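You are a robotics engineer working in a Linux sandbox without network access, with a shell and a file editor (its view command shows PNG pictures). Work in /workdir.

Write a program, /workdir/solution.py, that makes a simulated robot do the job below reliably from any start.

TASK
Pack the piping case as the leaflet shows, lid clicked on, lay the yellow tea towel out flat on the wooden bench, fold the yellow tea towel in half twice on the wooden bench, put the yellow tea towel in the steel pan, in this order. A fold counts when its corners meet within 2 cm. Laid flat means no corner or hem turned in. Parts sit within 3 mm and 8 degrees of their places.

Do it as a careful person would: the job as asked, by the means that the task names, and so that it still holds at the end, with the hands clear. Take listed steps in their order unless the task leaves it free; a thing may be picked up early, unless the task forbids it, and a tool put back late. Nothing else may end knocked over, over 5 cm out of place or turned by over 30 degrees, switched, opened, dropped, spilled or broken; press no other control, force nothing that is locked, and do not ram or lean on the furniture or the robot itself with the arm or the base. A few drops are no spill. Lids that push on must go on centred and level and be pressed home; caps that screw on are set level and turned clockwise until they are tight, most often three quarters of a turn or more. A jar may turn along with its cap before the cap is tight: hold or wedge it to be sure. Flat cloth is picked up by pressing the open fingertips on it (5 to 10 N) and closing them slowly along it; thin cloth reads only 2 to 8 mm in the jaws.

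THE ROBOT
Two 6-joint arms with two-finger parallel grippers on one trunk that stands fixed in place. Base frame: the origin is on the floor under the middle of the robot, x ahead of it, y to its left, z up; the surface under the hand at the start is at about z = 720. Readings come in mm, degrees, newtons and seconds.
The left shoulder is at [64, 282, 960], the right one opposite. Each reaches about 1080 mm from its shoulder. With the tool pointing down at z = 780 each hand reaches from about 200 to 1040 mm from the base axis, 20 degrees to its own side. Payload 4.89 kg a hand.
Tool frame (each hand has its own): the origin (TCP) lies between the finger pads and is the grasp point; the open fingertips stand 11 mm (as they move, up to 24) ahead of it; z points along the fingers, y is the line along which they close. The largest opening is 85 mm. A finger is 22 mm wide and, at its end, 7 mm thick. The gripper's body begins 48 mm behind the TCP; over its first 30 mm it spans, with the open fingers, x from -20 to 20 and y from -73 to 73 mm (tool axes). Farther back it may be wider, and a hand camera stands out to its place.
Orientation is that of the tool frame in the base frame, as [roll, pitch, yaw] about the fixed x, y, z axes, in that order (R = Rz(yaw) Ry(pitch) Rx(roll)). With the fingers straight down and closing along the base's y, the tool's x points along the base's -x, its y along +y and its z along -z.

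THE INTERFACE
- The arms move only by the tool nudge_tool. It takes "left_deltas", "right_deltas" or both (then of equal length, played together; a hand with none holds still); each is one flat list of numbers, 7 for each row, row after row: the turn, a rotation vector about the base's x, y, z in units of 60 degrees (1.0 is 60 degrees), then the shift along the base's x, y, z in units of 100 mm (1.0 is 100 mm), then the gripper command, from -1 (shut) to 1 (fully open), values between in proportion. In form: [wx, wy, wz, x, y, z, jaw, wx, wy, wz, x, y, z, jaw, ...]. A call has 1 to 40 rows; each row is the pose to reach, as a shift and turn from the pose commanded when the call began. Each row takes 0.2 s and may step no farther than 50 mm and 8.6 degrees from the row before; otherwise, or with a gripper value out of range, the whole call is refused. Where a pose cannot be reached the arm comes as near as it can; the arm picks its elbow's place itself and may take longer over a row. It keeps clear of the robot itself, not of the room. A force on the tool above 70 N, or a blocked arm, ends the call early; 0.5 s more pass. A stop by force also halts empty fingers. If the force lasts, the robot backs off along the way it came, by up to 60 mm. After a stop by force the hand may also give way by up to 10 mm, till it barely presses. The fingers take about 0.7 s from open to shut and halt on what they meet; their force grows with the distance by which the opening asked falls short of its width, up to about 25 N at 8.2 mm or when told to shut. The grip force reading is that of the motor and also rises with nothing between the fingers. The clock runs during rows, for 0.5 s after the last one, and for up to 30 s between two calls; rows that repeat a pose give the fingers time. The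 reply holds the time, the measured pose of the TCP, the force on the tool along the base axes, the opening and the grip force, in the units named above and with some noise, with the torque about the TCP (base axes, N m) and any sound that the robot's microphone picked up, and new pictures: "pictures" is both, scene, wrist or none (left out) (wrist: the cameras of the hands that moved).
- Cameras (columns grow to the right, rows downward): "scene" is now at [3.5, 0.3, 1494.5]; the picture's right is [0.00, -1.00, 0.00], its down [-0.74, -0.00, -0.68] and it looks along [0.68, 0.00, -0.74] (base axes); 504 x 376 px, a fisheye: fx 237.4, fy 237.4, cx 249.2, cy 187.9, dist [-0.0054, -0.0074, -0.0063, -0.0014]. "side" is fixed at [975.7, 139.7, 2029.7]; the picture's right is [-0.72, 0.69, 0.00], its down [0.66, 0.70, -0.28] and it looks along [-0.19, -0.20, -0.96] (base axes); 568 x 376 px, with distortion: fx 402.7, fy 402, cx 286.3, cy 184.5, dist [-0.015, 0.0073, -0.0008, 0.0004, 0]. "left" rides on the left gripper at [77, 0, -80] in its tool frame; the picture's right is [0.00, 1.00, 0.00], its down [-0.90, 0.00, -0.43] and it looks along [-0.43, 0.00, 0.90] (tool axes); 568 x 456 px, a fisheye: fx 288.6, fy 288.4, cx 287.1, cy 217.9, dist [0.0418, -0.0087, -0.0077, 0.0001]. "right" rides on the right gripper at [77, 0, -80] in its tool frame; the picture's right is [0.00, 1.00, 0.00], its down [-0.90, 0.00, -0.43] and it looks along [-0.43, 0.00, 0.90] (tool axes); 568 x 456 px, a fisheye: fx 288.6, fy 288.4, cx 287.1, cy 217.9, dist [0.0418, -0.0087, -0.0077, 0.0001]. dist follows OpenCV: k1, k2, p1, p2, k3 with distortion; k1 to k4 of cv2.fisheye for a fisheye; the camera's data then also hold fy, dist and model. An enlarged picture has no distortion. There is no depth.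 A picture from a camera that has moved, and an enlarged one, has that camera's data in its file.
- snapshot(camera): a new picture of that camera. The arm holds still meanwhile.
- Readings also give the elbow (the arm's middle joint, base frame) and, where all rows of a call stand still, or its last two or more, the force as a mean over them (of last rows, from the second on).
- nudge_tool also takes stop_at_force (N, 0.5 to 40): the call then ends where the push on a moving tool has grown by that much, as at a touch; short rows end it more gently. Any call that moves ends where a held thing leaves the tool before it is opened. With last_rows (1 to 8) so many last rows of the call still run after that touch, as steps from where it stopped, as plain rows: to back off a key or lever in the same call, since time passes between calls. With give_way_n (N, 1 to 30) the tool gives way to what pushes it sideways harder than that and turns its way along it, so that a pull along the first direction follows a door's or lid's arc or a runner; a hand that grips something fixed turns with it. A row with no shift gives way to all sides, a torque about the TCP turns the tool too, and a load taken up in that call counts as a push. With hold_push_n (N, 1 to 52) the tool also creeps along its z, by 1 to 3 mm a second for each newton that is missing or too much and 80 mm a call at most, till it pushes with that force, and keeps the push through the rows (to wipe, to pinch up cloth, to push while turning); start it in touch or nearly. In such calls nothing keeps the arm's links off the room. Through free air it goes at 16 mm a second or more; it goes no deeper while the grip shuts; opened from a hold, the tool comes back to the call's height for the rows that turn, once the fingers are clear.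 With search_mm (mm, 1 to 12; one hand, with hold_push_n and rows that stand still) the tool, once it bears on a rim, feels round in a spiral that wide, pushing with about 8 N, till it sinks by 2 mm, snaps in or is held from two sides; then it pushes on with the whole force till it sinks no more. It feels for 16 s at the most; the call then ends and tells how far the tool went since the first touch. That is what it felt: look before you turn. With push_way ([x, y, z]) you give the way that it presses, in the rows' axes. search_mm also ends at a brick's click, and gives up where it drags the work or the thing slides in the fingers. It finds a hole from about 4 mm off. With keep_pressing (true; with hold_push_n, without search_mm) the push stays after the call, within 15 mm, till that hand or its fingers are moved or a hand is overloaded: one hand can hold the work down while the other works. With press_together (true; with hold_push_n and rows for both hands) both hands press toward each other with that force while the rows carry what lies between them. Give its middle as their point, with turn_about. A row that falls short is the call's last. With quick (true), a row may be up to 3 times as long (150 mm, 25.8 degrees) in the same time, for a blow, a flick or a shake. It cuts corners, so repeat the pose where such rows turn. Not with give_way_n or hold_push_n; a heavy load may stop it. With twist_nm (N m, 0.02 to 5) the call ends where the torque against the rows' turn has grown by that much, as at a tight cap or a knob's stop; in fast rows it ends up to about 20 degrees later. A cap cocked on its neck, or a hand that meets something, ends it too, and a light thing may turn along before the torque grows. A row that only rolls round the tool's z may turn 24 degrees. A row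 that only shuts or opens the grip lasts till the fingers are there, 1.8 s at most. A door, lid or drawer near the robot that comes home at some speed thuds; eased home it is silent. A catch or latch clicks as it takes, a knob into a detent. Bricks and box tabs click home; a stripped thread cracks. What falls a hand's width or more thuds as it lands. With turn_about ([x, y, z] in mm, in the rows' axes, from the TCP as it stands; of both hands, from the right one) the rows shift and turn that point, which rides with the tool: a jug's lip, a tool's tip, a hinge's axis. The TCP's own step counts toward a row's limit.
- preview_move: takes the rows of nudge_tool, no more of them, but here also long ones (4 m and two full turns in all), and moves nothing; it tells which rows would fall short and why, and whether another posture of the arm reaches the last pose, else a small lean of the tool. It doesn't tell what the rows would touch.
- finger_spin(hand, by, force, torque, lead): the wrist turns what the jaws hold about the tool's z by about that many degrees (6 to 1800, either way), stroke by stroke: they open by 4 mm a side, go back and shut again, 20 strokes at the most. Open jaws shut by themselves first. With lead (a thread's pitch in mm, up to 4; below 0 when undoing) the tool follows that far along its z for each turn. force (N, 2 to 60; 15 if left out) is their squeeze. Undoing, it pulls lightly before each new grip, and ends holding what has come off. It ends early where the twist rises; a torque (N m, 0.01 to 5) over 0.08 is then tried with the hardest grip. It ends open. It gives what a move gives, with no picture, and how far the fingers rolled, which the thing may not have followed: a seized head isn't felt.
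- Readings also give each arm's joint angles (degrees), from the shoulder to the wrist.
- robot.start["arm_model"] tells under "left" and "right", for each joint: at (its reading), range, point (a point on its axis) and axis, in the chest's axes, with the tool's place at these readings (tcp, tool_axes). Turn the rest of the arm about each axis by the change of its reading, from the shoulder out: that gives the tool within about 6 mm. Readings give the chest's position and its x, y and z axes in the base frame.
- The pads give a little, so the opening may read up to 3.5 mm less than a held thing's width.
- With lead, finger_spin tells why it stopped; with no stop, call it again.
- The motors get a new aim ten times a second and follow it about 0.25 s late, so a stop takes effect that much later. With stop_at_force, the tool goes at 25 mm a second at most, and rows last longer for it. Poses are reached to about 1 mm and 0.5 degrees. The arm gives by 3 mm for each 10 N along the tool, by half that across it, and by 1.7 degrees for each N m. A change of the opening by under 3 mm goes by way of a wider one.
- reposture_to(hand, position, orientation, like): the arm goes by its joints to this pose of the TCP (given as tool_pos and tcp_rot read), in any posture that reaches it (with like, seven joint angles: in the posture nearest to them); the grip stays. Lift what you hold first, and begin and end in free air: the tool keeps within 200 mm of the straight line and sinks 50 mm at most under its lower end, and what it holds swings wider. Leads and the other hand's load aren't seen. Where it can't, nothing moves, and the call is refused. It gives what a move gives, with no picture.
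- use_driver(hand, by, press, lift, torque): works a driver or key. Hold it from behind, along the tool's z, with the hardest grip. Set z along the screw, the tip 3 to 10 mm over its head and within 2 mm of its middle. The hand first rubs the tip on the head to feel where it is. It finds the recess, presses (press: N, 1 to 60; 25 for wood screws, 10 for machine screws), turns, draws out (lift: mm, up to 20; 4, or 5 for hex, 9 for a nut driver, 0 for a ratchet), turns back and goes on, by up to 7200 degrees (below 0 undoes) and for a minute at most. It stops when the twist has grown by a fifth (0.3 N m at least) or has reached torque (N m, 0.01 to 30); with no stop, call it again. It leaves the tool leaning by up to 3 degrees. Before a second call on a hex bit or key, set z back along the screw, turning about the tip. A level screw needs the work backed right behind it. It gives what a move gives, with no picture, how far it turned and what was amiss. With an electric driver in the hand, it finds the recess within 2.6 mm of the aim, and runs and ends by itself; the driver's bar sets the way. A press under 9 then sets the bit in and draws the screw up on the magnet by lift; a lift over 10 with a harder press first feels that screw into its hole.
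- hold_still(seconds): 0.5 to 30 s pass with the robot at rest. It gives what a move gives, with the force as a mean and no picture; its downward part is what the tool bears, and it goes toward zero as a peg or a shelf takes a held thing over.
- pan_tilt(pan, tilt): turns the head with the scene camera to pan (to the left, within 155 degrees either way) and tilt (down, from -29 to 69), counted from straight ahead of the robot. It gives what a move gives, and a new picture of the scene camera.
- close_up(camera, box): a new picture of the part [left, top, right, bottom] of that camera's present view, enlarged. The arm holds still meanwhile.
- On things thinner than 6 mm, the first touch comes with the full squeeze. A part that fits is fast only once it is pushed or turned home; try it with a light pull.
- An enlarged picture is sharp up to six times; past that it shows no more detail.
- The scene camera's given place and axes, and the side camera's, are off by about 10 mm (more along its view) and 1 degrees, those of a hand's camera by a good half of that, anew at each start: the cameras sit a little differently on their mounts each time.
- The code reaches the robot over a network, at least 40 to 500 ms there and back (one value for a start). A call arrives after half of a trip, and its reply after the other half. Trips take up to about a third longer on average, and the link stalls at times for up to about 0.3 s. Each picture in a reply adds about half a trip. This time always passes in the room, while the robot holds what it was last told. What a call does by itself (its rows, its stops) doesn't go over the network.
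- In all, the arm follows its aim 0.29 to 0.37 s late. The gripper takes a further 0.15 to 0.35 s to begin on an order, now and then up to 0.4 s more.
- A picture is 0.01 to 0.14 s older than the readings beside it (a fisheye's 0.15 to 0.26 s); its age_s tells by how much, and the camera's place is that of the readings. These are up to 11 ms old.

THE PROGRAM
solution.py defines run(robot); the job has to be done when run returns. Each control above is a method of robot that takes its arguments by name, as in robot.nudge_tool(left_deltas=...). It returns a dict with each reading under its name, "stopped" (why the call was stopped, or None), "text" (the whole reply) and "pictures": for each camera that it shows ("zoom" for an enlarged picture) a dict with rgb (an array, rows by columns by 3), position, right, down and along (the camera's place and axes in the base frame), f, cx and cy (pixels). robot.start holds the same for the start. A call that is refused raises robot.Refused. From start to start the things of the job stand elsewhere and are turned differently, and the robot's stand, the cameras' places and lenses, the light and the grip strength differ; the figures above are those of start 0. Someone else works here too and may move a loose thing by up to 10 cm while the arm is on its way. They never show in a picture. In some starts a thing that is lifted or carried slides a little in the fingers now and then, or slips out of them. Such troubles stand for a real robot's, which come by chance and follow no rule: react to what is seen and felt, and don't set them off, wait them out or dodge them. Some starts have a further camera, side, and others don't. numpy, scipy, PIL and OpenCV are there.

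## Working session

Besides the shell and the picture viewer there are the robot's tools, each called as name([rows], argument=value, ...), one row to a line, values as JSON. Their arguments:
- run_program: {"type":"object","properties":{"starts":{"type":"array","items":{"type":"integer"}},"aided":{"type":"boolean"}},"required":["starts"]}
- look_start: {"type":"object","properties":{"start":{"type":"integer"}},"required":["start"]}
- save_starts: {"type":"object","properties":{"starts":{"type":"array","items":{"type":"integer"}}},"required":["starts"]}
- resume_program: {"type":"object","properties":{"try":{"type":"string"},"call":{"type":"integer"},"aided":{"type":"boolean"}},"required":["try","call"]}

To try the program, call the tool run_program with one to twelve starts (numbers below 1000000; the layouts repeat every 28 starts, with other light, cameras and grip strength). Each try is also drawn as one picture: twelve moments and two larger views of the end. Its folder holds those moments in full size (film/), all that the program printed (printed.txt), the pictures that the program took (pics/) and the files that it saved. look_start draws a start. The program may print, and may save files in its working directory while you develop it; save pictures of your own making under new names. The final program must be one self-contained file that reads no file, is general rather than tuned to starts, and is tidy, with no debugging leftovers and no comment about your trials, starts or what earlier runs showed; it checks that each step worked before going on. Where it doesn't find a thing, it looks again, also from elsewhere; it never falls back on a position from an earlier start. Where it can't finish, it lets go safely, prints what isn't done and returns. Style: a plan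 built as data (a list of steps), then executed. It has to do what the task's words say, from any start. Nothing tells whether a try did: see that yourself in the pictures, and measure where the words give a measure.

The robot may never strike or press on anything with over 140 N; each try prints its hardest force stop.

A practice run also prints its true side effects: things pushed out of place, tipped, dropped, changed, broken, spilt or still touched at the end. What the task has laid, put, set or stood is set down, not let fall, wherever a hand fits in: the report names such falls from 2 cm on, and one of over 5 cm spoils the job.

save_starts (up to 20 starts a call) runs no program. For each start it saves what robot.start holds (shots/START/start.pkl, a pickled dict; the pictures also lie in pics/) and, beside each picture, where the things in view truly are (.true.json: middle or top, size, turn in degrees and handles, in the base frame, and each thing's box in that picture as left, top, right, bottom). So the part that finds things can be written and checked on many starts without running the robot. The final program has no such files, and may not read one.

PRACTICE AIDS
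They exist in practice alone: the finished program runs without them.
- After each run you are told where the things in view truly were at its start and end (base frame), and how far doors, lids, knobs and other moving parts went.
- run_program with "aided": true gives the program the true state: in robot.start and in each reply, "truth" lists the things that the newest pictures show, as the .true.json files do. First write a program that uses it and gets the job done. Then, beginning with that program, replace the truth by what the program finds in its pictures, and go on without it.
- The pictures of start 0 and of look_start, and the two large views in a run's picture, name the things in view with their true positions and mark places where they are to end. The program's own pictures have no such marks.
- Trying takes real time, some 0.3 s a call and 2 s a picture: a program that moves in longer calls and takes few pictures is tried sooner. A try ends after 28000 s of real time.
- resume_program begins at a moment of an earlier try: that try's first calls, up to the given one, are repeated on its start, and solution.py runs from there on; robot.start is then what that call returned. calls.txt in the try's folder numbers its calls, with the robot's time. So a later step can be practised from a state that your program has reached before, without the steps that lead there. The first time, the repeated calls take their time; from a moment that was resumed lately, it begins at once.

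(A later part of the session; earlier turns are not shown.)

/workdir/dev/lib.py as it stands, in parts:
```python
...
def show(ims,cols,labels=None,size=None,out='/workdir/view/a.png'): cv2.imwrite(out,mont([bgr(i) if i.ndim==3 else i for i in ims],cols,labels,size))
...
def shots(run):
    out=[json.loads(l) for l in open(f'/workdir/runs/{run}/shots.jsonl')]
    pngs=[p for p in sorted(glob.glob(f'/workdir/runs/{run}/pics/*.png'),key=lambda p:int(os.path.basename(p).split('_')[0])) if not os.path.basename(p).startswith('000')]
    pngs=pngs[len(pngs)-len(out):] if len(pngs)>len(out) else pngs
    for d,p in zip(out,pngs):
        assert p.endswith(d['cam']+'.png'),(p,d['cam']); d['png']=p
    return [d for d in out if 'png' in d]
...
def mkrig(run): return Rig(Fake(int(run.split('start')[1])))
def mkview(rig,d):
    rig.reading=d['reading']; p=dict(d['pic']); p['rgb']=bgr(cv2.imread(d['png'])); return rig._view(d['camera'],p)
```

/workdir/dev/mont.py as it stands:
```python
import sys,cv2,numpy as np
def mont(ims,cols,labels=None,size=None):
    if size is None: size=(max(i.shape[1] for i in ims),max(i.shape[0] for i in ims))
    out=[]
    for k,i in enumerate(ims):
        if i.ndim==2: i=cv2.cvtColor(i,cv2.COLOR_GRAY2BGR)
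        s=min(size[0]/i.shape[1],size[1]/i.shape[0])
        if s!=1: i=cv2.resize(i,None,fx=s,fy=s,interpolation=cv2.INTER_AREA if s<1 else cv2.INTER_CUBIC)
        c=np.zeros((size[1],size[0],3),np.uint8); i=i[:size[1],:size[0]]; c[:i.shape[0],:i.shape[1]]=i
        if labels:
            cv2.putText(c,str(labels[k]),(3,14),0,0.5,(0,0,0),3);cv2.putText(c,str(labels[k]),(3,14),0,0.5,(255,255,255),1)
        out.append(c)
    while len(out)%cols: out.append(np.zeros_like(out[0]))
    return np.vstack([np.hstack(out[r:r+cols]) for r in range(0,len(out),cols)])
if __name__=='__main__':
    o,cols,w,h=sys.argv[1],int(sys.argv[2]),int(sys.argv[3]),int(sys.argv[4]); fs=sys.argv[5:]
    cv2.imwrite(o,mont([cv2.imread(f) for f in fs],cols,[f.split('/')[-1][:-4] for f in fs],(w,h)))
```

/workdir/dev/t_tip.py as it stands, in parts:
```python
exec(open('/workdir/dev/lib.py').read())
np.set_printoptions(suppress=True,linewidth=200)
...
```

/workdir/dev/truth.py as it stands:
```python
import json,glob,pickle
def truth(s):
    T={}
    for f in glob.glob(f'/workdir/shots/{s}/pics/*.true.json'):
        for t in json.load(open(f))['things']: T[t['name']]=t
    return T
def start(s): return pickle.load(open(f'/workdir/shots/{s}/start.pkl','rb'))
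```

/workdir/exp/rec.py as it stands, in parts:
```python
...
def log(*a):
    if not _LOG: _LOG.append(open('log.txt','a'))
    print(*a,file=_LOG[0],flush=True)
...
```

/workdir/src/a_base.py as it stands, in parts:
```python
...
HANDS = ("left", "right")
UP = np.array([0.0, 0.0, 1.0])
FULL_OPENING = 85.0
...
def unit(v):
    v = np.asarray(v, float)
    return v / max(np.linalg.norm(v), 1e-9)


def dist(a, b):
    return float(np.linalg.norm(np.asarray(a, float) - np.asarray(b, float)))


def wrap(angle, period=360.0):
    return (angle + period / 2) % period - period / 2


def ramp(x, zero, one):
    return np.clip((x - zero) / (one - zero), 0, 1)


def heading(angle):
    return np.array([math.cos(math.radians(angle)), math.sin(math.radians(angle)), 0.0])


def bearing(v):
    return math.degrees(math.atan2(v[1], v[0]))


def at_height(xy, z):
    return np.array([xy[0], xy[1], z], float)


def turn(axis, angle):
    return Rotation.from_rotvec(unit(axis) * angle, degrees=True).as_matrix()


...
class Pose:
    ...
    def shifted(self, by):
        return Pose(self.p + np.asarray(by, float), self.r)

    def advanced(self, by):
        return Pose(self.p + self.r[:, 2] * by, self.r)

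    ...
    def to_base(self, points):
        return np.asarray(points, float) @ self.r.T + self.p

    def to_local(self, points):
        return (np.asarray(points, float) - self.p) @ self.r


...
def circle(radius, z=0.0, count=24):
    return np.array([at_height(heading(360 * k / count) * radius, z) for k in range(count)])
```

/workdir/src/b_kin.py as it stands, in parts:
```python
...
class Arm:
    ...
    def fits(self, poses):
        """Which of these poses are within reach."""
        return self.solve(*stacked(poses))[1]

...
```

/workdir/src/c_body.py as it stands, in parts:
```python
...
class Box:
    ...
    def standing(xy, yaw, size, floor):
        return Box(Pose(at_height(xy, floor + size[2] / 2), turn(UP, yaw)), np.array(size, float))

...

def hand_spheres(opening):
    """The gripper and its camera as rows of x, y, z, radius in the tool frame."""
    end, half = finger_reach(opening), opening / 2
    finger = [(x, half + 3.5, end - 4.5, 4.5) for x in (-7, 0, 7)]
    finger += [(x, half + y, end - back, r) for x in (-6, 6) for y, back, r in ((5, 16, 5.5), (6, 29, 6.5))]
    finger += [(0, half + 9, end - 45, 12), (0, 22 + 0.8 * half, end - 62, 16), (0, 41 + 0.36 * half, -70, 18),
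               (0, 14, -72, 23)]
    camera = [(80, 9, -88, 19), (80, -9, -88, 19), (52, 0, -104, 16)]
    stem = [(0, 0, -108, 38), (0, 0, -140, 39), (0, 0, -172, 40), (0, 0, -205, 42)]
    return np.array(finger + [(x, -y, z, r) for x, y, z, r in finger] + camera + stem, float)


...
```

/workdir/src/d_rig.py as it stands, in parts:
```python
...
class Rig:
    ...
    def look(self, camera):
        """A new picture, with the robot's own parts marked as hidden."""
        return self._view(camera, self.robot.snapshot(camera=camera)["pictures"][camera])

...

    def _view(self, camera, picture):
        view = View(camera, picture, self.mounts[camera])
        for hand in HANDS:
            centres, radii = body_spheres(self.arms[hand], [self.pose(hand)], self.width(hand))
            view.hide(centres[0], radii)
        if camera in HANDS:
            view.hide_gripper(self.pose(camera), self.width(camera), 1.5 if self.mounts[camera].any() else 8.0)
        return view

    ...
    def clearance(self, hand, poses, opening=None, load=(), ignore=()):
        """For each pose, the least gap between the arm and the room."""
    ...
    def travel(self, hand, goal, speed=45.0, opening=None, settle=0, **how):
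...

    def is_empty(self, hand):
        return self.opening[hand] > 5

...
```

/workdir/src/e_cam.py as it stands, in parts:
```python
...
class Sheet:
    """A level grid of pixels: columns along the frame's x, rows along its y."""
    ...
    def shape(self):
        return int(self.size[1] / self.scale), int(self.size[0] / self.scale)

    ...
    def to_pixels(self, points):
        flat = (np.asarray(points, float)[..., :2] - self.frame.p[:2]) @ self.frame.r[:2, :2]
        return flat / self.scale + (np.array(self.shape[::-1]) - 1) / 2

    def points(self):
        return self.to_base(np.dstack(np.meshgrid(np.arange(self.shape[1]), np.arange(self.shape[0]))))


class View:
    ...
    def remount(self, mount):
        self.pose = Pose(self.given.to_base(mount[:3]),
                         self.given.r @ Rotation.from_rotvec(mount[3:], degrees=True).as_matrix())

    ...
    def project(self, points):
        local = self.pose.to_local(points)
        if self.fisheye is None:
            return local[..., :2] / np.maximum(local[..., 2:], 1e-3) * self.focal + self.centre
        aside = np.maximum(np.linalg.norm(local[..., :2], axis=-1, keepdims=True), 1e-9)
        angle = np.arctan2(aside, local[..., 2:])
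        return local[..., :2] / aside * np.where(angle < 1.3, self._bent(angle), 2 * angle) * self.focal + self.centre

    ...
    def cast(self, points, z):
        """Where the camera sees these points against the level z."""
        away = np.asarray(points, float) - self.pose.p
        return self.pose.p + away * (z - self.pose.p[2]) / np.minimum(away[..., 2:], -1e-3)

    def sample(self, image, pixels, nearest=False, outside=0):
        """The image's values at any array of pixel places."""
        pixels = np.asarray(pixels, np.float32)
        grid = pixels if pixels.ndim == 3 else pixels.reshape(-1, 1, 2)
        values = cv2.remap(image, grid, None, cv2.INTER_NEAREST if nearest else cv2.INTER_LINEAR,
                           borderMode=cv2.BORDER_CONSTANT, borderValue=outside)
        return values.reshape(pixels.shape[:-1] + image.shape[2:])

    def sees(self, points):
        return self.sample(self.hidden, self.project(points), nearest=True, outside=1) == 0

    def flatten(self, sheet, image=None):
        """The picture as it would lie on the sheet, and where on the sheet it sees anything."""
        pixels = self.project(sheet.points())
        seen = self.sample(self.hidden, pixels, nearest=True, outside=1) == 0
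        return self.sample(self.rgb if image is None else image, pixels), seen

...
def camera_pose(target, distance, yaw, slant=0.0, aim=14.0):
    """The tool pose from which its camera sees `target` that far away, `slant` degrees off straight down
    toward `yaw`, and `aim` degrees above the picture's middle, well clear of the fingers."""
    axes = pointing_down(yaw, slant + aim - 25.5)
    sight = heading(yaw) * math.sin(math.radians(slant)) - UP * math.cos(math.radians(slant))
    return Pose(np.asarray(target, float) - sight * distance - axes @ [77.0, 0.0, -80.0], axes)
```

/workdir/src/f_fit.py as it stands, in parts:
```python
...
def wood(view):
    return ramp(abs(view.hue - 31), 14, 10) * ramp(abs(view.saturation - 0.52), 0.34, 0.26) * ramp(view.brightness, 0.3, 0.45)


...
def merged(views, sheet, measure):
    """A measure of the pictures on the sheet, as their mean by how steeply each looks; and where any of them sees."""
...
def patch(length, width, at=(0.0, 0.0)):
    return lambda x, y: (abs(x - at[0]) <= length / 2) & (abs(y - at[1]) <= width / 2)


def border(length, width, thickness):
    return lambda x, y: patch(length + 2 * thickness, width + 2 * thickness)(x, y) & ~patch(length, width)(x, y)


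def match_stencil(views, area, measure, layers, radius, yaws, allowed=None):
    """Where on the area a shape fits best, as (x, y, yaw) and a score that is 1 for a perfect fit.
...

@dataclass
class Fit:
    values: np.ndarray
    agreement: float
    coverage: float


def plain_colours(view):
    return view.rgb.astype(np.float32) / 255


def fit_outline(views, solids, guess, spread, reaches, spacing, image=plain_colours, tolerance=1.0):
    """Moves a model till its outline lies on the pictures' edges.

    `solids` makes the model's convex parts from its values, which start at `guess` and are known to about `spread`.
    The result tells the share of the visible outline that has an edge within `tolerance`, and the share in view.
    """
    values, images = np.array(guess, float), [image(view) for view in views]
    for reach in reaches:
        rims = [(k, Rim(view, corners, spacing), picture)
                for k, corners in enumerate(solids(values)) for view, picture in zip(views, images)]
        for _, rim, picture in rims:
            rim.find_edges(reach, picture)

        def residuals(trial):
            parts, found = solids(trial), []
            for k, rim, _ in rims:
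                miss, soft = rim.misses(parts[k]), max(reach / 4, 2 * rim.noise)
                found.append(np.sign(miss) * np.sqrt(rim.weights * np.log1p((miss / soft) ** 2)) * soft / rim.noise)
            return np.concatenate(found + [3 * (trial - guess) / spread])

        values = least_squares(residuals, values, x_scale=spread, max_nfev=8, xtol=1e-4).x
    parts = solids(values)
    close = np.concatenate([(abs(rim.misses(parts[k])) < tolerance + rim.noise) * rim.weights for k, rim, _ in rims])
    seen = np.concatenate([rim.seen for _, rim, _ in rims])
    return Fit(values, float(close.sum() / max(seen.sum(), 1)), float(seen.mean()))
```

View /workdir/view/a.png

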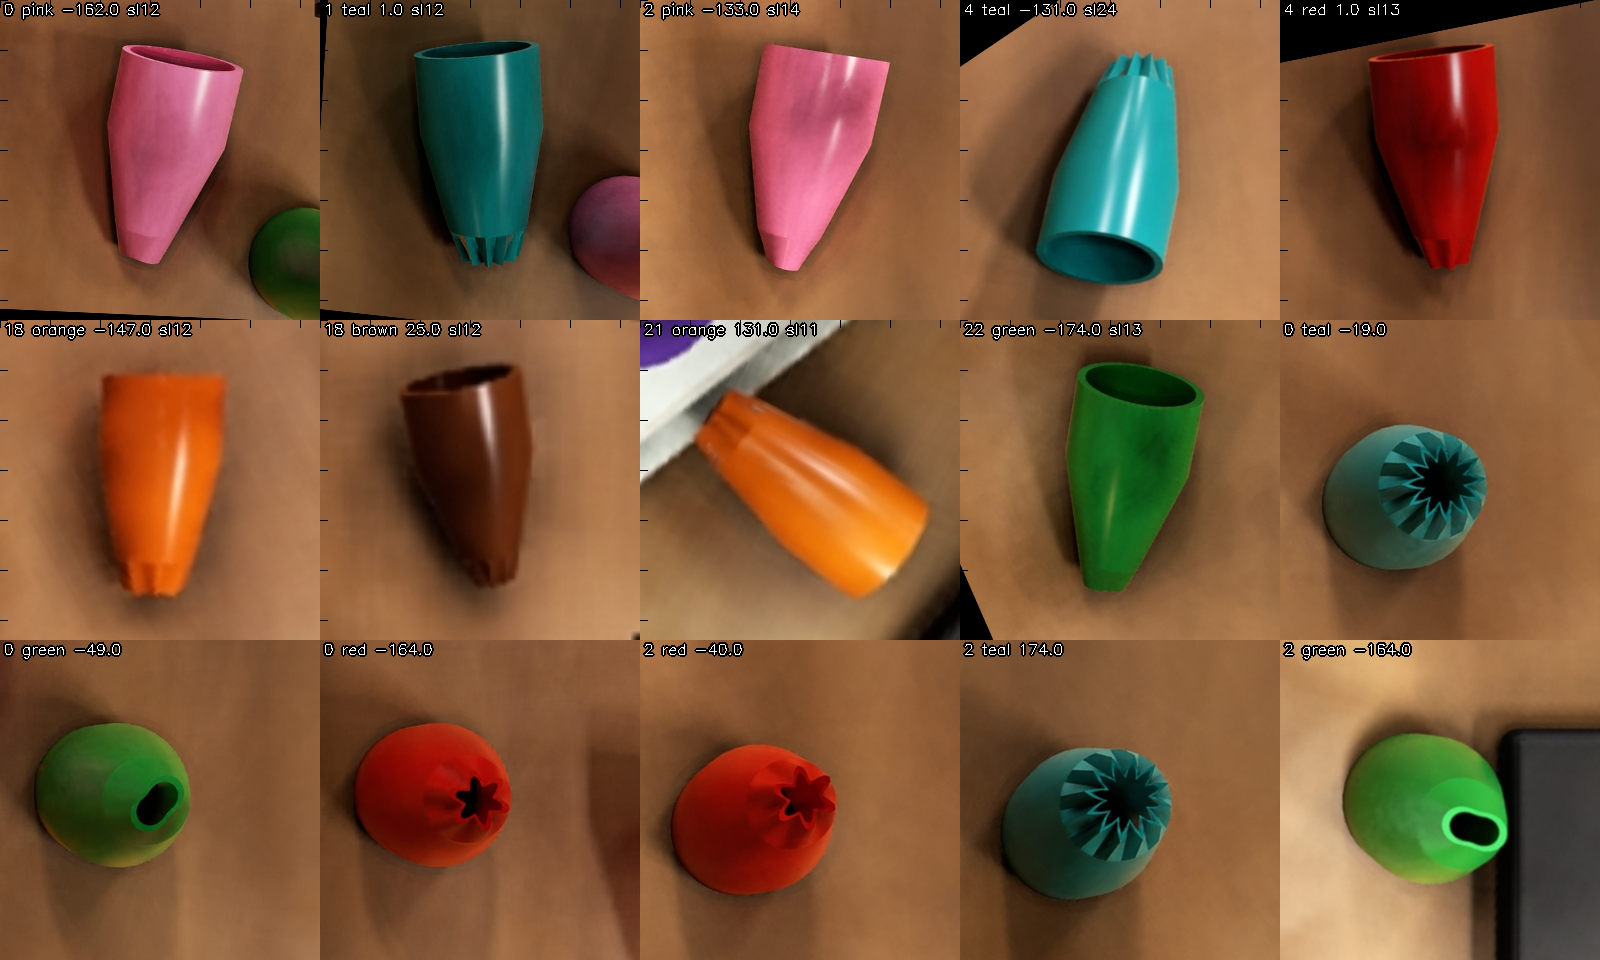

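```bash
cd /workdir
python - <<'E'
s=open('src/c_body.py').read()
s=s.replace('''def hand_spheres(opening):''','''@dataclass
class Cone:
    """A round thing, straight up to its shoulder and tapering from there; the pose is that of its foot."""

    pose: Pose
    radius: float
    shoulder: float
    height: float
    nose: float

    @property
    def axis(self):
        return self.pose.r[:, 2]

    @property
    def middle(self):
        return self.pose.advanced(self.height / 2).p

    def distance(self, points):
        local = self.pose.to_local(points)
        aside, along = np.hypot(local[..., 0], local[..., 1]) - self.radius, local[..., 2]
        slope = math.atan2(self.radius - self.nose, self.height - self.shoulder)
        aside = np.maximum(aside, aside * math.cos(slope) + (along - self.shoulder) * math.sin(slope))
        along = np.maximum(-along, along - self.height)
        return np.hypot(np.maximum(aside, 0), np.maximum(along, 0)) + np.minimum(np.maximum(aside, along), 0)

    def plan_distance(self, points):
        spread = self.radius + self.height / 4 * np.linalg.norm(self.axis[:2])
        return np.linalg.norm(np.asarray(points)[..., :2] - self.middle[:2], axis=-1) - spread

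    def corners(self, margin=0.0):
        return self.pose.to_base(np.vstack([circle(self.radius + margin, -margin), circle(self.radius + margin, self.shoulder),
                                            circle(self.nose + margin, self.height + margin, 12)]))


def hand_spheres(opening):''')
open('src/c_body.py','w').write(s)
s=open('src/d_rig.py').read()
s=s.replace('''    def is_empty(self, hand):''','''    def travel_to_any(self, options, opening=None, margin=15.0, **how):
        """Goes to the first of these (hand, pose) that can be reached, and tells which hand went; else None."""
        usable = np.zeros(len(options), bool)
        for hand in HANDS:
            own = [k for k, option in enumerate(options) if option[0] == hand]
            if own:
                poses = [options[k][1] for k in own]
                usable[own] = self.arms[hand].fits(poses) & (self.clearance(hand, poses, opening, **how) > margin)
        for k in np.flatnonzero(usable)[:8]:
            try:
                self.travel(*options[k], opening=opening, settle=1, **how)
                return options[k][0]
            except Blocked:
                continue
        return None

    def look_at(self, target, distance, hands=HANDS, yaw=None, slant=0.0, aim=14.0):
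        """A picture of the target from as near to this view as a hand can get; None if no hand can."""
        ranked = []
        for hand in hands:
            away = np.asarray(target) - self.arms[hand].base
            for tilt in slant + np.arange(0, 60 - slant, 8.0):
                for swing in (0, 25, -25, 50, -50, 80, -80, 115, -115, 180):
                    for farther in (1.0, 1.2, 1.5, 2.0):
                        pose = camera_pose(target, distance * farther, (bearing(away) if yaw is None else yaw) + swing, tilt, aim)
                        cost = tilt + 0.25 * abs(swing) + 30 * farther + np.linalg.norm(away) / 25
                        ranked.append((cost, hand, pose))
        hand = self.travel_to_any([option[1:] for option in sorted(ranked, key=lambda option: option[0])], FULL_OPENING)
        return hand and self.look(hand)

    def is_empty(self, hand):''')
s=s.replace("def _view(self, camera, picture):","def view_of(self, camera, picture):").replace("self._view(","self.view_of(")
open('src/d_rig.py','w').write(s)
s=open('dev/lib.py').read().replace('rig._view(','rig.view_of('); open('dev/lib.py','w').write(s)
E
cat > src/g_survey.py <<'E'
# ---------------------------------------------------------------- finding the things of the job

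BENCH = (675.0, 1180.0, 1.0)
LEAFLET = (193.0, 420.0, 265.0)
LEAFLET_LEAN = 27.0
PAN = (215.0, 275.0, 40.0)
BOARD = (220.0, 240.0, 8.0)
CASE = (200.0, 112.0, 13.0)
LID = (194.0, 106.0, 65.0)
KNOB = (50.0, 14.0, 18.0)
DISC_RADIUS = 16.9
PEG_PLACES = np.array([(38.0 * (k - 2), 24.0, 0.0) for k in range(5)] + [(38.0 * (k - 1.5), -24.0, 0.0) for k in range(4)])

# Hue, and brightness beside that of the wood.
COLOURS = {"brown": (19, 0.4), "pink": (340, 1.0), "purple": (278, 0.55), "blue": (225, 0.65), "teal": (177, 0.6),
           "green": (122, 0.55), "yellow": (48, 1.0), "orange": (25, 1.0), "red": (3, 0.8)}


def vivid(view):
    """Where a picture is more strongly coloured than the wood, the floor and the cloth are."""
    needed = np.interp(view.hue, [0, 8, 14, 58, 74, 335, 360], [0.5, 0.66, 0.74, 0.78, 0.35, 0.28, 0.5])
    return ramp(view.saturation - needed, -0.05, 0.07) * ramp(view.saturation * view.brightness, 0.06, 0.12)


def tinted(hue):
    return lambda view: vivid(view) * ramp(abs(wrap(view.hue - hue)), *((17, 10) if abs(wrap(hue - 20)) < 45 else (36, 24)))


def yellow_cloth(view):
    return ramp(abs(view.hue - 54), 14, 10) * ramp(view.saturation, 0.4, 0.55) * ramp(view.brightness, 0.15, 0.25)


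def colour_at(views, points):
    """The hue and the brightness that these points have in the views that see them."""
    hues, brightness = [], []
    for view in views:
        pixels = view.project(points[view.sees(points)])
        if len(pixels):
            hues += list(view.sample(view.hue, pixels, nearest=True))
            brightness += list(view.sample(view.brightness, pixels))
    if not hues:
        return None
    rough = bearing(np.mean([heading(hue) for hue in hues], 0))
    return (rough + np.median(wrap(np.array(hues) - rough))) % 360, float(np.median(brightness))


def colour_mismatch(colour, name):
    hue, brightness = COLOURS[name]
    return (wrap(colour[0] - hue) / (12 if abs(wrap(hue - 20)) < 45 else 22)) ** 2 + (math.log(colour[1] / brightness) / 0.5) ** 2


def piping_tip(pose, nose=5.3):
    return Cone(pose, 12.0, 16.0, 43.0, nose)


def resting_tip(xy, yaw, tilt, ground, nose=5.3):
    """A tip that touches the ground, with its middle over xy and its nose tilted from upright toward `yaw`."""
    axes = turn(UP, yaw) @ turn([0, 1, 0], tilt)
    tip = piping_tip(Pose(at_height(xy, 0) - axes[:, 2] * 21.5, axes), nose)
    return piping_tip(tip.pose.shifted(UP * (ground - tip.corners()[:, 2].min())), nose)


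@dataclass
class Heap:
    """Cloth on the bench: each pixel of the sheet holds its distance from the cloth's outline."""

    sheet: Sheet
    gaps: np.ndarray

    def plan_distance(self, points):
        pixels = self.sheet.to_pixels(points)
        inside = np.clip(np.round(pixels), 0, np.array(self.gaps.shape[::-1]) - 1).astype(int)
        return self.gaps[inside[..., 1], inside[..., 0]] + np.linalg.norm(pixels - inside, axis=-1) * self.sheet.scale

    def distance(self, points):
        aside, above = self.plan_distance(points), points[..., 2] - self.sheet.frame.p[2]
        return np.maximum(np.maximum(aside, 0.9 * aside + 0.4 * (above - 10)), above - 75)


def signed_gaps(mask, scale):
    mask = mask.astype(np.uint8)
    return (cv2.distanceTransform(1 - mask, cv2.DIST_L2, 5) - cv2.distanceTransform(mask, cv2.DIST_L2, 5)) * scale


def largest_part(mask):
    count, labels, stats, _ = cv2.connectedComponentsWithStats(mask.astype(np.uint8))
    return labels == 1 + np.argmax(stats[1:, cv2.CC_STAT_AREA]) if count > 1 else np.zeros(mask.shape, bool)


class Scene:
    """What stands on the bench. All that is found goes into the rig's record of things to keep clear of."""

    def __init__(self, rig):
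        self.rig, self.things, self.floor = rig, rig.things, rig.floor
        self.bench = None
        self.pegs = {}
        self.packed = []

    def area(self, scale):
        return Sheet.around(self.bench.pose.p, (BENCH[0] + 160, BENCH[1] + 160), scale, self.bench.yaw)

    def on_bench(self, margin):
        return lambda points: self.bench.plan_distance(points) < -margin

    def ground(self, xy):
        board = self.things.get("board")
        return board.top if board and board.plan_distance(xy) < 0 else self.floor

    def without(self, views, *names):
        solids = [self.things[name].corners(4.0) for name in names if name in self.things]
        return [view.without(solids) for view in views]

    def fit_box(self, views, place, size, base, reaches, top_only=False):
        def solid(values):
            box = Box.standing(values, values[2], size, base)
            return [box.outline(box.top) if top_only else box.corners()]

        fit = fit_outline(views, solid, place, np.array([15.0, 15.0, 4.0]), reaches, max(size) / 25, tolerance=3.0)
        return Box.standing(fit.values, fit.values[2], size, base)

    def find_box(self, views, measure, size, base, least):
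        length, width, height = size
        layers = [(base + height, patch(length - 8, width - 8), border(length + 8, width + 8, 22))]
        place, score = match_stencil(views, self.area(4.0), measure, layers, math.hypot(length, width) / 2 + 40,
                                     range(0, 180, 4), self.on_bench(min(length, width) / 4))
        return self.fit_box(views, place, size, base, (12, 7, 4), top_only=True) if score > least else None

    # ---- the furniture

    def find_bench(self, views):
        depth, length, _ = BENCH
        layers = [(self.floor, border(depth - 160, length - 160, 75), border(depth + 10, length + 10, 75))]
        area = Sheet.around((700, 0, self.floor), (2200, 3000), 14.0)
        place, score = match_stencil(views, area, wood, layers, 800, range(0, 180, 3))
        if score < 0.35:
            return False
        place[2] = wrap(place[2] + (180 if heading(place[2])[:2] @ place[:2] < 0 else 0))
        self.bench = Box.standing(place, place[2], BENCH, self.floor - 1)
        return True

    def refine_bench(self, views):
        def solid(values):
            return [Box.standing(values, values[2], BENCH, self.floor - 1).outline(self.floor)]

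        fit = fit_outline(views, solid, [*self.bench.pose.p[:2], self.bench.yaw], np.array([30.0, 30.0, 3.0]),
                          (50, 25, 12, 7), 25.0, image=lambda view: wood(view).astype(np.float32))
        self.bench = Box.standing(fit.values, fit.values[2], BENCH, self.floor - 1)

    def find_leaflet(self, views):
        depth, width, height = LEAFLET
        slope = math.tan(math.radians(LEAFLET_LEAN))
        layers = [(self.floor, patch(30, width, (17, 0)), patch(30, width, (-17, 0)))]
        for rise in (30, 90, 160):
            strip, wider = patch(30, width, (slope * rise, 0)), patch(30, width + 100, (slope * rise, 0))
            layers.append((self.floor + rise, strip, lambda x, y, a=strip, b=wider: b(x, y) & ~a(x, y)))
        place, score = match_stencil(views, self.area(5.0), colourless, layers, 300,
                                     self.bench.yaw + np.arange(-45, 46, 1.5), self.on_bench(60))
        if score < 0.3:
            return False
        foot = Pose(at_height(place, self.floor), turn(UP, place[2]))
        face = foot.r @ turn([0, 1, 0], LEAFLET_LEAN)
        slant = height / math.cos(math.radians(LEAFLET_LEAN))
        self.things["leaflet"] = Box(Pose(foot.p + face @ [10, 0, slant / 2], face), np.array([20.0, width + 6, slant]))
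        self.things["leaflet's back"] = Box.standing(foot.to_base([depth - 35, 0, 0]), place[2], (70, width, height), self.floor)
        return True

    # ---- the case

    @property
    def case(self):
        box = self.things["case"]
        return Pose(at_height(box.pose.p, box.top), box.pose.r)

    def set_case(self, place):
        self.things["case"] = Box.standing(place, place[2], CASE, self.floor)
        for k, peg in enumerate(PEG_PLACES):
            self.things[f"peg {k}"] = Cone(Pose(self.case.to_base(peg), self.case.r), 10.0, 4.0, 19.0, 5.0)
        for colour in self.packed:
            self.things[colour] = piping_tip(self.seat(colour))

    def seat(self, colour):
        return self.things[f"peg {self.pegs[colour]}"].pose

    def find_case(self, views):
        def discs(x, y, radius=14):
            return np.min([np.hypot(x - peg[0], y - peg[1]) for peg in PEG_PLACES], 0) < radius

        layers = [(self.floor + CASE[2], lambda x, y: patch(*CASE[:2])(x, y) & ~discs(x, y, 19), discs)]
        place, score = match_stencil(self.without(views, "leaflet"), self.area(3.0), colourless, layers, 118,
                                     range(0, 360, 4), self.on_bench(20))
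        if score > 0.4:
            self.set_case(place)
        return score > 0.4

    def fit_case(self, views, reaches, calibrate=()):
        """Measures the case by its coloured discs, and with it how the cameras to calibrate sit on their mounts."""
        def discs(values):
            for view in views:
                if view.camera in calibrate:
                    view.remount(values[3:].reshape(-1, 6)[calibrate.index(view.camera)])
            top = Pose(at_height(values, self.floor + CASE[2]), turn(UP, values[2]))
            return [top.to_base(peg + circle(DISC_RADIUS)) for peg in PEG_PLACES]

        guess = np.concatenate([[*self.case.p[:2], self.things["case"].yaw], *(self.rig.mounts[hand] for hand in calibrate)])
        spread = np.array([12.0, 12.0, 3.0] + [5.0, 5.0, 6.0, 0.5, 0.5, 0.5] * len(calibrate))
        return fit_outline(views, discs, guess, spread, reaches, 3.5, tolerance=0.6)

    def name_pegs(self, views):
        colours = [colour_at(views, self.case.to_base(peg + circle(13.0))) for peg in PEG_PLACES]
        if None in colours:
            return False
        names = list(COLOURS)
        rows, columns = linear_sum_assignment([[colour_mismatch(colour, name) for name in names] for colour in colours])
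        self.pegs = {names[column]: int(row) for row, column in zip(rows, columns)}
        return True

    # ---- the other things

    def find_pan(self, views):
        pan = self.find_box(self.without(views, "leaflet", "case"), colourless, PAN, self.floor, 0.55)
        if pan:
            self.things["pan"] = pan
        return pan is not None

    def set_lid(self, pose):
        """`pose` is that of the middle of the lid's top face."""
        self.things["lid"] = Box(pose.advanced(-LID[2] / 2), np.array(LID))
        self.things["knob"] = Box(pose.advanced(KNOB[2] / 2), np.array(KNOB))

    def find_lid(self, views):
        lid = self.find_box(self.without(views, "leaflet", "case", "pan"), pale, LID, self.floor + BOARD[2], 0.45)
        if lid:
            self.set_lid(lid.pose.advanced(LID[2] / 2))
        return lid is not None

    def find_board(self, views):
        board = self.find_box(self.without(views, "leaflet", "lid", "pan"), dark_grey, BOARD, self.floor, 0.35)
        if board:
            self.things["board"] = board
        return board is not None

    def find_heap(self, views):
        sheet = self.area(3.0)
        cloth = merged(self.without(views, "leaflet", "case"), sheet, yellow_cloth)[0] > 0.55
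        cloth = ndimage.binary_fill_holes(cv2.morphologyEx(cloth.astype(np.uint8), cv2.MORPH_CLOSE, np.ones((3, 3))))
        cloth = largest_part(cv2.morphologyEx(cloth.astype(np.uint8), cv2.MORPH_OPEN, np.ones((3, 3))))
        found = cloth.sum() * sheet.scale ** 2 > 8000
        if found:
            self.things["towel"] = Heap(sheet, signed_gaps(cloth, sheet.scale))
        return found

    # ---- the tips

    def measure_tip(self, views, near, hue, search):
        """The tip of this hue within `search` mm of a place, and how well it fits the pictures (1 at best)."""
        ground, matches = self.ground(near), []
        sheet = Sheet.around(at_height(near, ground + 14), (2 * search + 110,) * 2, 1.25)
        flats = [view.flatten(sheet, tinted(hue)(view).astype(np.float32)) for view in views]
        for yaw, tilt in [(0, 0)] + [(yaw, 103) for yaw in range(0, 360, 20)]:
            corners, score = resting_tip(near, yaw, tilt, ground).corners(), 0.0
            for view, (values, seen) in zip(views, flats):
                inside = np.zeros((89, 89), np.uint8)
                outline = (view.cast(corners, ground + 14) - sheet.frame.p)[:, :2] / sheet.scale + 44
                cv2.fillConvexPoly(inside, cv2.convexHull(np.round(outline).astype(np.int32)), 1)
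                around = cv2.dilate(inside, np.ones((9, 9))) - inside
                kernel = (inside / inside.sum() - around / around.sum()).astype(np.float32)
                score = score + cv2.filter2D(((values - 0.3) * seen).astype(np.float32), -1, kernel) / len(views)
            score = np.where(np.linalg.norm(sheet.points() - sheet.frame.p, axis=-1) < search, score, -1)
            row, column = np.unravel_index(np.argmax(score), score.shape)
            matches.append((score[row, column], sheet.to_base([column, row])[:2], yaw, tilt))
        best = (-1.0, None)
        for score, xy, yaw, tilt in [matches[0], max(matches[1:], key=lambda match: match[0])]:
            if score < 0.15:
                continue
            ground = self.ground(xy)
            fit = fit_outline(views, lambda v: [resting_tip(v, v[2], v[3], ground, v[4]).corners()], [*xy, yaw, tilt, 5.3],
                              np.array([5.0, 5.0, 25.0, 4.0 if tilt else 0.01, 0.5]), (4, 2.5, 1.5), 2.5, tolerance=0.7)
            quality = (score + fit.agreement) / 2
            if quality > best[0]:
                best = (quality, resting_tip(fit.values, *fit.values[2:4], ground, fit.values[4]))
        return best[1], best[0]

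    def find_tips(self, views):
        """Finds the tips that are not packed yet, and tells the colours that are still missing."""
        views, sheet = self.without(views, "leaflet", "case", "lid", *self.packed), self.area(2.5)
        sheet.frame.p[2] += 18
        values = merged(views, sheet, vivid)[0] * self.on_bench(0)(sheet.points())
        blobs = cv2.GaussianBlur(values, (0, 0), 2.6) - cv2.GaussianBlur(values, (0, 0), 8)
        peaks = np.argwhere((blobs == cv2.dilate(blobs, np.ones((13, 13)))) & (blobs > 0.12))
        found = []
        for row, column in sorted(peaks, key=lambda peak: -blobs[tuple(peak)])[:20]:
            place = sheet.to_base([column, row])
            core = place + np.vstack([circle(3.0, 0, 6), circle(6.0, 0, 12)])
            best = sorted((view for view in views if view.sees(place + circle(18.0)).mean() > 0.7),
                          key=lambda view: dist(view.pose.p, place) / unit(view.pose.p - place)[2] ** 2)[:2]
            colour = colour_at(best, core)
            tip, quality = self.measure_tip(best, place, colour[0], 16.0) if colour else (None, 0)
            if quality > 0.42:
                found.append((quality, tip, colour_at(best, tip.pose.advanced(18).p + core - place) or colour))
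        found.sort(key=lambda item: -item[0])
        found = [item for k, item in enumerate(found) if all(dist(item[1].middle, better[1].middle) > 17 for better in found[:k])]
        names = [name for name in COLOURS if name not in self.packed]
        costs = np.array([[min(colour_mismatch(colour, name), 12) + 8 * (1 - quality) for name in names]
                          for quality, _, colour in found]).reshape(-1, len(names))
        missing = set(names)
        for row, column in zip(*linear_sum_assignment(np.minimum(costs, 12))):
            if costs[row, column] < 12:
                self.things[names[column]] = found[row][1]
                missing.remove(names[column])
        return missing
E
cat > dev/t_sur.py <<'E'
exec(open('/workdir/dev/lib.py').read())
np.set_printoptions(suppress=True,linewidth=200,precision=1)
def err(box,t,period=180,off=0):
    c=t.get('centre',t.get('top')); return f"{box.pose.p[0]-c[0]:.0f},{box.pose.p[1]-c[1]:.0f},{wrap(box.yaw-t['yaw']-off,period):.1f}"
if sys.argv[1]=='bench':
  for s in range(28):
    rig=mkrig(f'x_start{s}'); sc=Scene(rig); st=start(s); t=time.time()
    V=[rig.view_of(c,st['pictures'][c]) for c in('scene','left','right')]
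    ok=sc.find_bench(V); print(s,ok and err(sc.bench,truth(s)['wooden bench'],180,90),ok and round(sc.bench.yaw),end=' | ')
  print(time.time()-t)
else:
  for s in map(int,sys.argv[1:]):
    r=f'010_start{s}'; S=shots(r); rig=mkrig(r); sc=Scene(rig); st=start(s); T=truth(s); T.update(S[-1]['truth']); t=time.time()
    sc.find_bench([rig.view_of(c,st['pictures'][c]) for c in('scene','left','right')])
    V=[mkview(rig,d) for d in S if d['tag'].startswith('survey')]
    sc.refine_bench(V); o=[s,'bench',err(sc.bench,T['wooden bench'],180,90)]
    o+=['leaf',sc.find_leaflet(V)]; L=T.get('piping case leaflet')
    if L: b=sc.things["leaflet's back"]; o+=[np.round(b.pose.to_base([35-96.5,0,0])[:2]-L['centre'][:2]),round(wrap(b.yaw-L['yaw']-90,180),1)]
    o+=['case',sc.find_case(V) and err(sc.things['case'],T['piping case'],360)]
    C=[mkview(rig,d) for d in S if d['tag'].startswith('case') and d['cam']!='zoom']; hands=tuple(h for h in HANDS if any(v.camera==h for v in C))
    f=sc.fit_case(C+[v for v in V if v.sees(sc.case.p[None])[0]],(11,7,4,2.5,1.5),hands); sc.set_case(f.values[:3])
    for k,h in enumerate(hands): rig.mounts[h]=f.values[3+6*k:9+6*k]
    o+=[err(sc.things['case'],T['piping case'],360),round(f.agreement,2)]; sc.name_pegs(C); o+=[list(sc.pegs)==['teal','blue','purple','pink','brown','red','orange','yellow','green']]
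    V=[mkview(rig,d) for d in S if d['tag'].startswith('survey')]
    o+=['pan',sc.find_pan(V) and err(sc.things['pan'],T['towel pan']),'lid',sc.find_lid(V) and err(sc.things['lid'],T['case lid']),'board',sc.find_board(V) and err(sc.things['board'],T['black pastry board']),sc.find_heap(V)]
    t1=time.time(); o+=['\n   missing',sc.find_tips(V)]
    for c in COLOURS:
        if c in sc.things: tp=sc.things[c]; tt=T[c+' piping tip']; o+=[f"{c[:3]} {dist(tp.middle,tt['centre']):.1f}"+('' if abs(math.degrees(math.acos(tp.axis[2]))-tt['tilt'])<20 else ' TILT')]
    o+=[f'{t1-t:.0f}s {time.time()-t1:.0f}s\n   close']
    for d in S:
        if d['tag'] in COLOURS and d['cam']!='zoom':
            tt=T[d['tag']+' piping tip']; tp,q=sc.measure_tip([mkview(rig,d)],np.array(tt['centre'])+[7,-5,0],COLOURS[d['tag']][0],25.)
            o+=[f"{d['tag'][:3]} {dist(tp.middle,tt['centre']):.1f}/{q:.2f}"+(f" tilt{math.degrees(math.acos(tp.axis[2])):.0f}" if tt['tilt']>9 or tp.axis[2]<.9 else '') if tp else d['tag']+' NONE']
    print(*o)
E
python dev/t_sur.py bench; (python dev/t_sur.py 0 1 2 4 7 8 > /tmp/a.txt 2>&1 & python dev/t_sur.py 9 11 18 21 22 26 > /tmp/b.txt 2>&1; wait); cat /tmp/a.txt /tmp/b.txt
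```

```text
0 -23,13,0.0 0 | 1 -11,-9,0.0 0 | 2 -9,19,0.0 0 | 3 -17,19,0.0 0 | 4 -17,1,0.0 0 | 5 -17,5,0.0 0 | 6 -7,-1,0.0 0 | 7 -15,-1,0.0 45 | 8 -10,13,0.0 0 | 9 -18,-7,0.0 0 | 10 -17,-1,0.0 0 | 11 -1,-7,0.0 0 | 12 -17,5,0.0 0 | 13 -22,7,0.0 0 | 14 -17,5,0.0 0 | 15 -9,-3,0.0 0 | 16 -24,-23,0.0 0 | 17 -7,-1,0.0 0 | 18 -3,-1,0.0 0 | 19 -23,-15,0.0 0 | 20 -16,1,0.0 0 | 21 -22,2,0.0 45 | 22 -19,9,0.0 0 | 23 -10,-1,0.0 0 | 24 -17,-9,0.0 0 | 25 -7,9,0.0 0 | 26 -19,7,0.0 0 | 27 -5,5,0.0 0 | 0.22176003456115723
0 bench 0,0,-0.3 leaf True [0. 7.] -1.8 case 9,1,2.0 1,-0,-0.1 0.94 True pan 4,8,-0.4 lid -3,-4,0.4 board 0,-3,-0.0 True 
   missing set() bro 2.1 pin 4.6 pur 0.6 blu 1.5 tea 1.1 gre 1.6 yel 2.8 ora 0.6 red 1.9 6s 4s
   close ora 0.7/0.87 tea 0.9/0.69 pur 0.7/0.68 blu 0.5/0.82 gre 0.6/0.62 pin 1.4/0.83 tilt102 red 0.5/0.90 bro 0.7/0.85 yel 0.7/0.80
1 bench 13,-4,0.4 leaf True [ 5. -3.] -0.1 case -0,-1,-2.0 -0,-1,-0.1 0.96 True pan -6,6,-0.1 lid -6,-7,0.9 board -2,-3,0.1 True 
   missing {'green'} bro 1.4 pin 3.1 pur 1.6 blu 0.9 tea 1.8 yel 11.1 TILT ora 1.4 red 2.4 6s 5s
   close yel 1.1/0.81 blu 0.6/0.74 bro 0.9/0.83 pur 1.3/0.73 ora 1.3/0.80 pin 0.7/0.68 tea 0.8/0.84 tilt104 red 1.1/0.89 gre 1.0/0.73
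2 bench -3,-10,-0.2 leaf True [ 7. -5.] -6.2 case 2,1,-1.0 -0,0,-0.4 0.88 True pan -9,5,-0.4 lid -3,-3,-0.5 board -2,-2,-0.1 True 
   missing set() bro 2.0 pin 2.4 pur 0.6 blu 1.1 tea 0.6 gre 0.6 yel 0.8 ora 0.9 red 1.5 6s 5s
   close pur 0.7/0.84 yel 0.7/0.84 pin 0.3/0.82 tilt106 ora 0.7/0.90 red 0.9/0.87 tea 0.5/0.70 bro 1.3/0.73 gre 0.7/0.84 blu 1.0/0.85
4 bench -5,7,0.4 leaf True [-1.  4.] -0.6 case 4,-2,-2.0 -0,1,0.1 0.95 True pan -4,8,-0.2 lid -2,-2,-0.2 board -0,-3,-0.2 True 
   missing set() bro 1.4 pin 0.9 pur 0.8 blu 1.3 tea 0.6 gre 0.5 yel 1.1 ora 1.3 red 3.0 5s 4s
   close yel 1.0/0.77 tea 0.5/0.86 tilt104 pin 0.9/0.89 gre 13.8/0.76 tilt104 bro 1.4/0.85 red 1.4/0.80 tilt101 blu 1.3/0.71 pur 1.1/0.66 ora 1.0/0.69
7 bench -9,-12,1.6 leaf True [-12.   2.] -1.4 case -13,0,1.0 -12,6,-0.9 0.65 True pan -14,2,-1.1 lid -8,2,-0.4 board -9,4,-1.1 True 
   missing set() bro 11.0 pin 13.1 pur 11.1 blu 12.4 tea 14.6 gre 8.6 yel 11.6 ora 11.3 red 13.4 7s 4s
   close tea 11.6/0.74 ora 12.2/0.85 red 12.6/0.85 yel 12.8/0.86 blu 12.2/0.88 pin 12.6/0.83 gre 12.4/0.77 bro 12.9/0.68 pur 12.4/0.76
8 bench 9,-10,-0.5 leaf True [-3. 17.] -8.5 case -2,1,1.0 -1,-0,0.1 0.92 True pan -6,6,-0.0 lid -6,-8,0.5 board -2,-4,-0.0 True 
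   missing set() bro 1.9 pin 2.5 pur 0.8 blu 1.0 tea 1.2 gre 0.8 yel 0.6 ora 1.5 red 2.3 5s 5s
   close gre 1.2/0.67 blu 0.6/0.74 pur 1.1/0.72 red 2.9/0.88 yel 0.6/0.83 ora 0.7/0.67 bro 1.1/0.57 pin 0.9/0.63 tea 0.6/0.67
9 bench -11,-12,0.2 leaf True [-292. -444.] -26.3 case -0,6,1.0 -0,-1,-0.3 0.96 True pan 103,657,59.6 lid -223,-641,-32.7 board 5,29,-2.0 True 
   missing set() bro 1.8 pin 1.0 pur 1.1 blu 1.6 tea 0.9 gre 2.6 yel 1.0 ora 2.4 red 3.0 4s 5s
   close tea 1.2/0.70 pur 0.8/0.69 bro 1.4/0.83 pin 1.0/0.91 blu 1.1/0.81 yel 1.2/0.89 gre 1.2/0.80 ora 1.0/0.82 red 1.5/0.90
11 bench 1,15,0.2 leaf True [-0.  6.] 1.7 case 13,3,1.0 8,1,0.4 0.47 True pan -3,11,0.4 lid 7,2,0.1 board 9,3,0.3 True 
   missing {'teal', 'red', 'brown', 'blue'} pin 7.9 pur 10.9 gre 7.4 yel 8.2 ora 162.3 TILT 8s 4s
   close pur 6.9/0.73 red 7.0/0.87 ora 7.0/0.77 bro 7.3/0.58 blu 7.0/0.78 gre 7.3/0.62 yel 7.8/0.74 pin 7.5/0.64
18 bench -4,3,0.2 leaf True [-4. -9.] 0.2 case 48,-2,177.0 48,-3,179.6 0.57 False pan 1,7,-0.5 lid 0,-2,0.4 board 0,-1,0.2 True 
   missing set() bro 1.2 pin 0.9 pur 1.8 blu 1.0 tea 0.8 gre 0.8 yel 0.6 ora 0.7 red 0.7 7s 4s
   close gre 0.8/0.63 yel 0.8/0.83 red 0.8/0.87 pin 0.6/0.90 blu 0.8/0.89 ora 0.9/0.85 tilt102 bro 1.2/0.70 tilt103 pur 0.8/0.77 tea 0.8/0.74
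21 bench -1,-25,-0.0 leaf True [-3.  0.] -2.0 case -5,-6,2.0 -1,0,-0.2 0.85 True pan -10,-6,0.2 lid 2,-3,-0.2 board 2,-2,-0.2 True 
   missing set() bro 0.9 pin 0.6 pur 1.6 blu 0.6 tea 8.0 gre 11.5 TILT yel 2.2 ora 351.3 red 1.3 5s 4s
   close pur 1.4/0.76 bro 1.7/0.80 blu 0.7/0.70 pin 0.7/0.88 ora 0.9/0.86 tilt96 tea 7.5/0.68 red 1.3/0.88 yel 0.6/0.79 gre 0.9/0.75
22 bench -11,-12,0.1 leaf True [-1.  6.] 0.1 case -2,2,-2.0 1,0,-0.1 0.88 True pan 3,7,0.7 lid 1,1,0.1 board 1,0,0.1 True 
   missing set() bro 0.8 pin 0.7 pur 1.3 blu 0.9 tea 0.9 gre 2.6 yel 1.5 ora 2.1 red 1.0 7s 4s
   close tea 1.2/0.71 blu 0.9/0.83 bro 0.7/0.82 red 0.8/0.87 pur 1.0/0.77 pin 0.8/0.86 yel 0.8/0.77 gre 0.3/0.86 tilt106 ora 1.2/0.81
26 bench -16,-20,-0.1 leaf True [-2.  7.] -0.6 case -1,3,1.0 -1,-0,0.1 0.84 True pan 0,5,0.1 lid -2,1,-0.1 board 1,1,0.1 True 
   missing set() bro 0.7 pin 1.1 pur 1.8 blu 1.1 tea 1.5 gre 2.1 yel 1.7 ora 1.3 red 2.0 7s 4s
   close pin 1.4/0.69 ora 0.8/0.87 tea 1.2/0.73 pur 1.2/0.76 gre 0.8/0.76 red 1.0/0.89 blu 0.8/0.79 bro 0.9/0.75 yel 0.5/0.82
```

```bash
cd /workdir && python - <<'E'
exec(open('/workdir/dev/lib.py').read())
M=pickle.load(open('/workdir/dev/mounts.pkl','rb'))
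ims=[]
for s in (2,26,22):
    r=f'010_start{s}'; S=shots(r); rig=mkrig(r); T=truth(s); T.update(S[-1]['truth'])
    for h in HANDS: rig.mounts[h]=M[s,h]
    V=[mkview(rig,d) for d in S if d['tag'].startswith('survey')]
    B=T['wooden bench']; sh=Sheet.around(B['top'],(860,1360),1.4,0)
    im=np.dstack([merged(V,sh,lambda v:v.rgb[...,k])[0] for k in range(3)]).astype(np.uint8)
    cv2.polylines(im,[sh.to_pixels(Box.standing(B['top'],0,BENCH,719).outline()).astype(np.int32)],True,(0,255,0),1)
    L=T['piping case leaflet']; cv2.polylines(im,[sh.to_pixels(Box.standing(L['centre'],L['yaw']+90,LEAFLET,719).outline()).astype(np.int32)],True,(0,0,255),1)
    ims.append(im)
show(ims,3)
E
```

```text
(no output)
```

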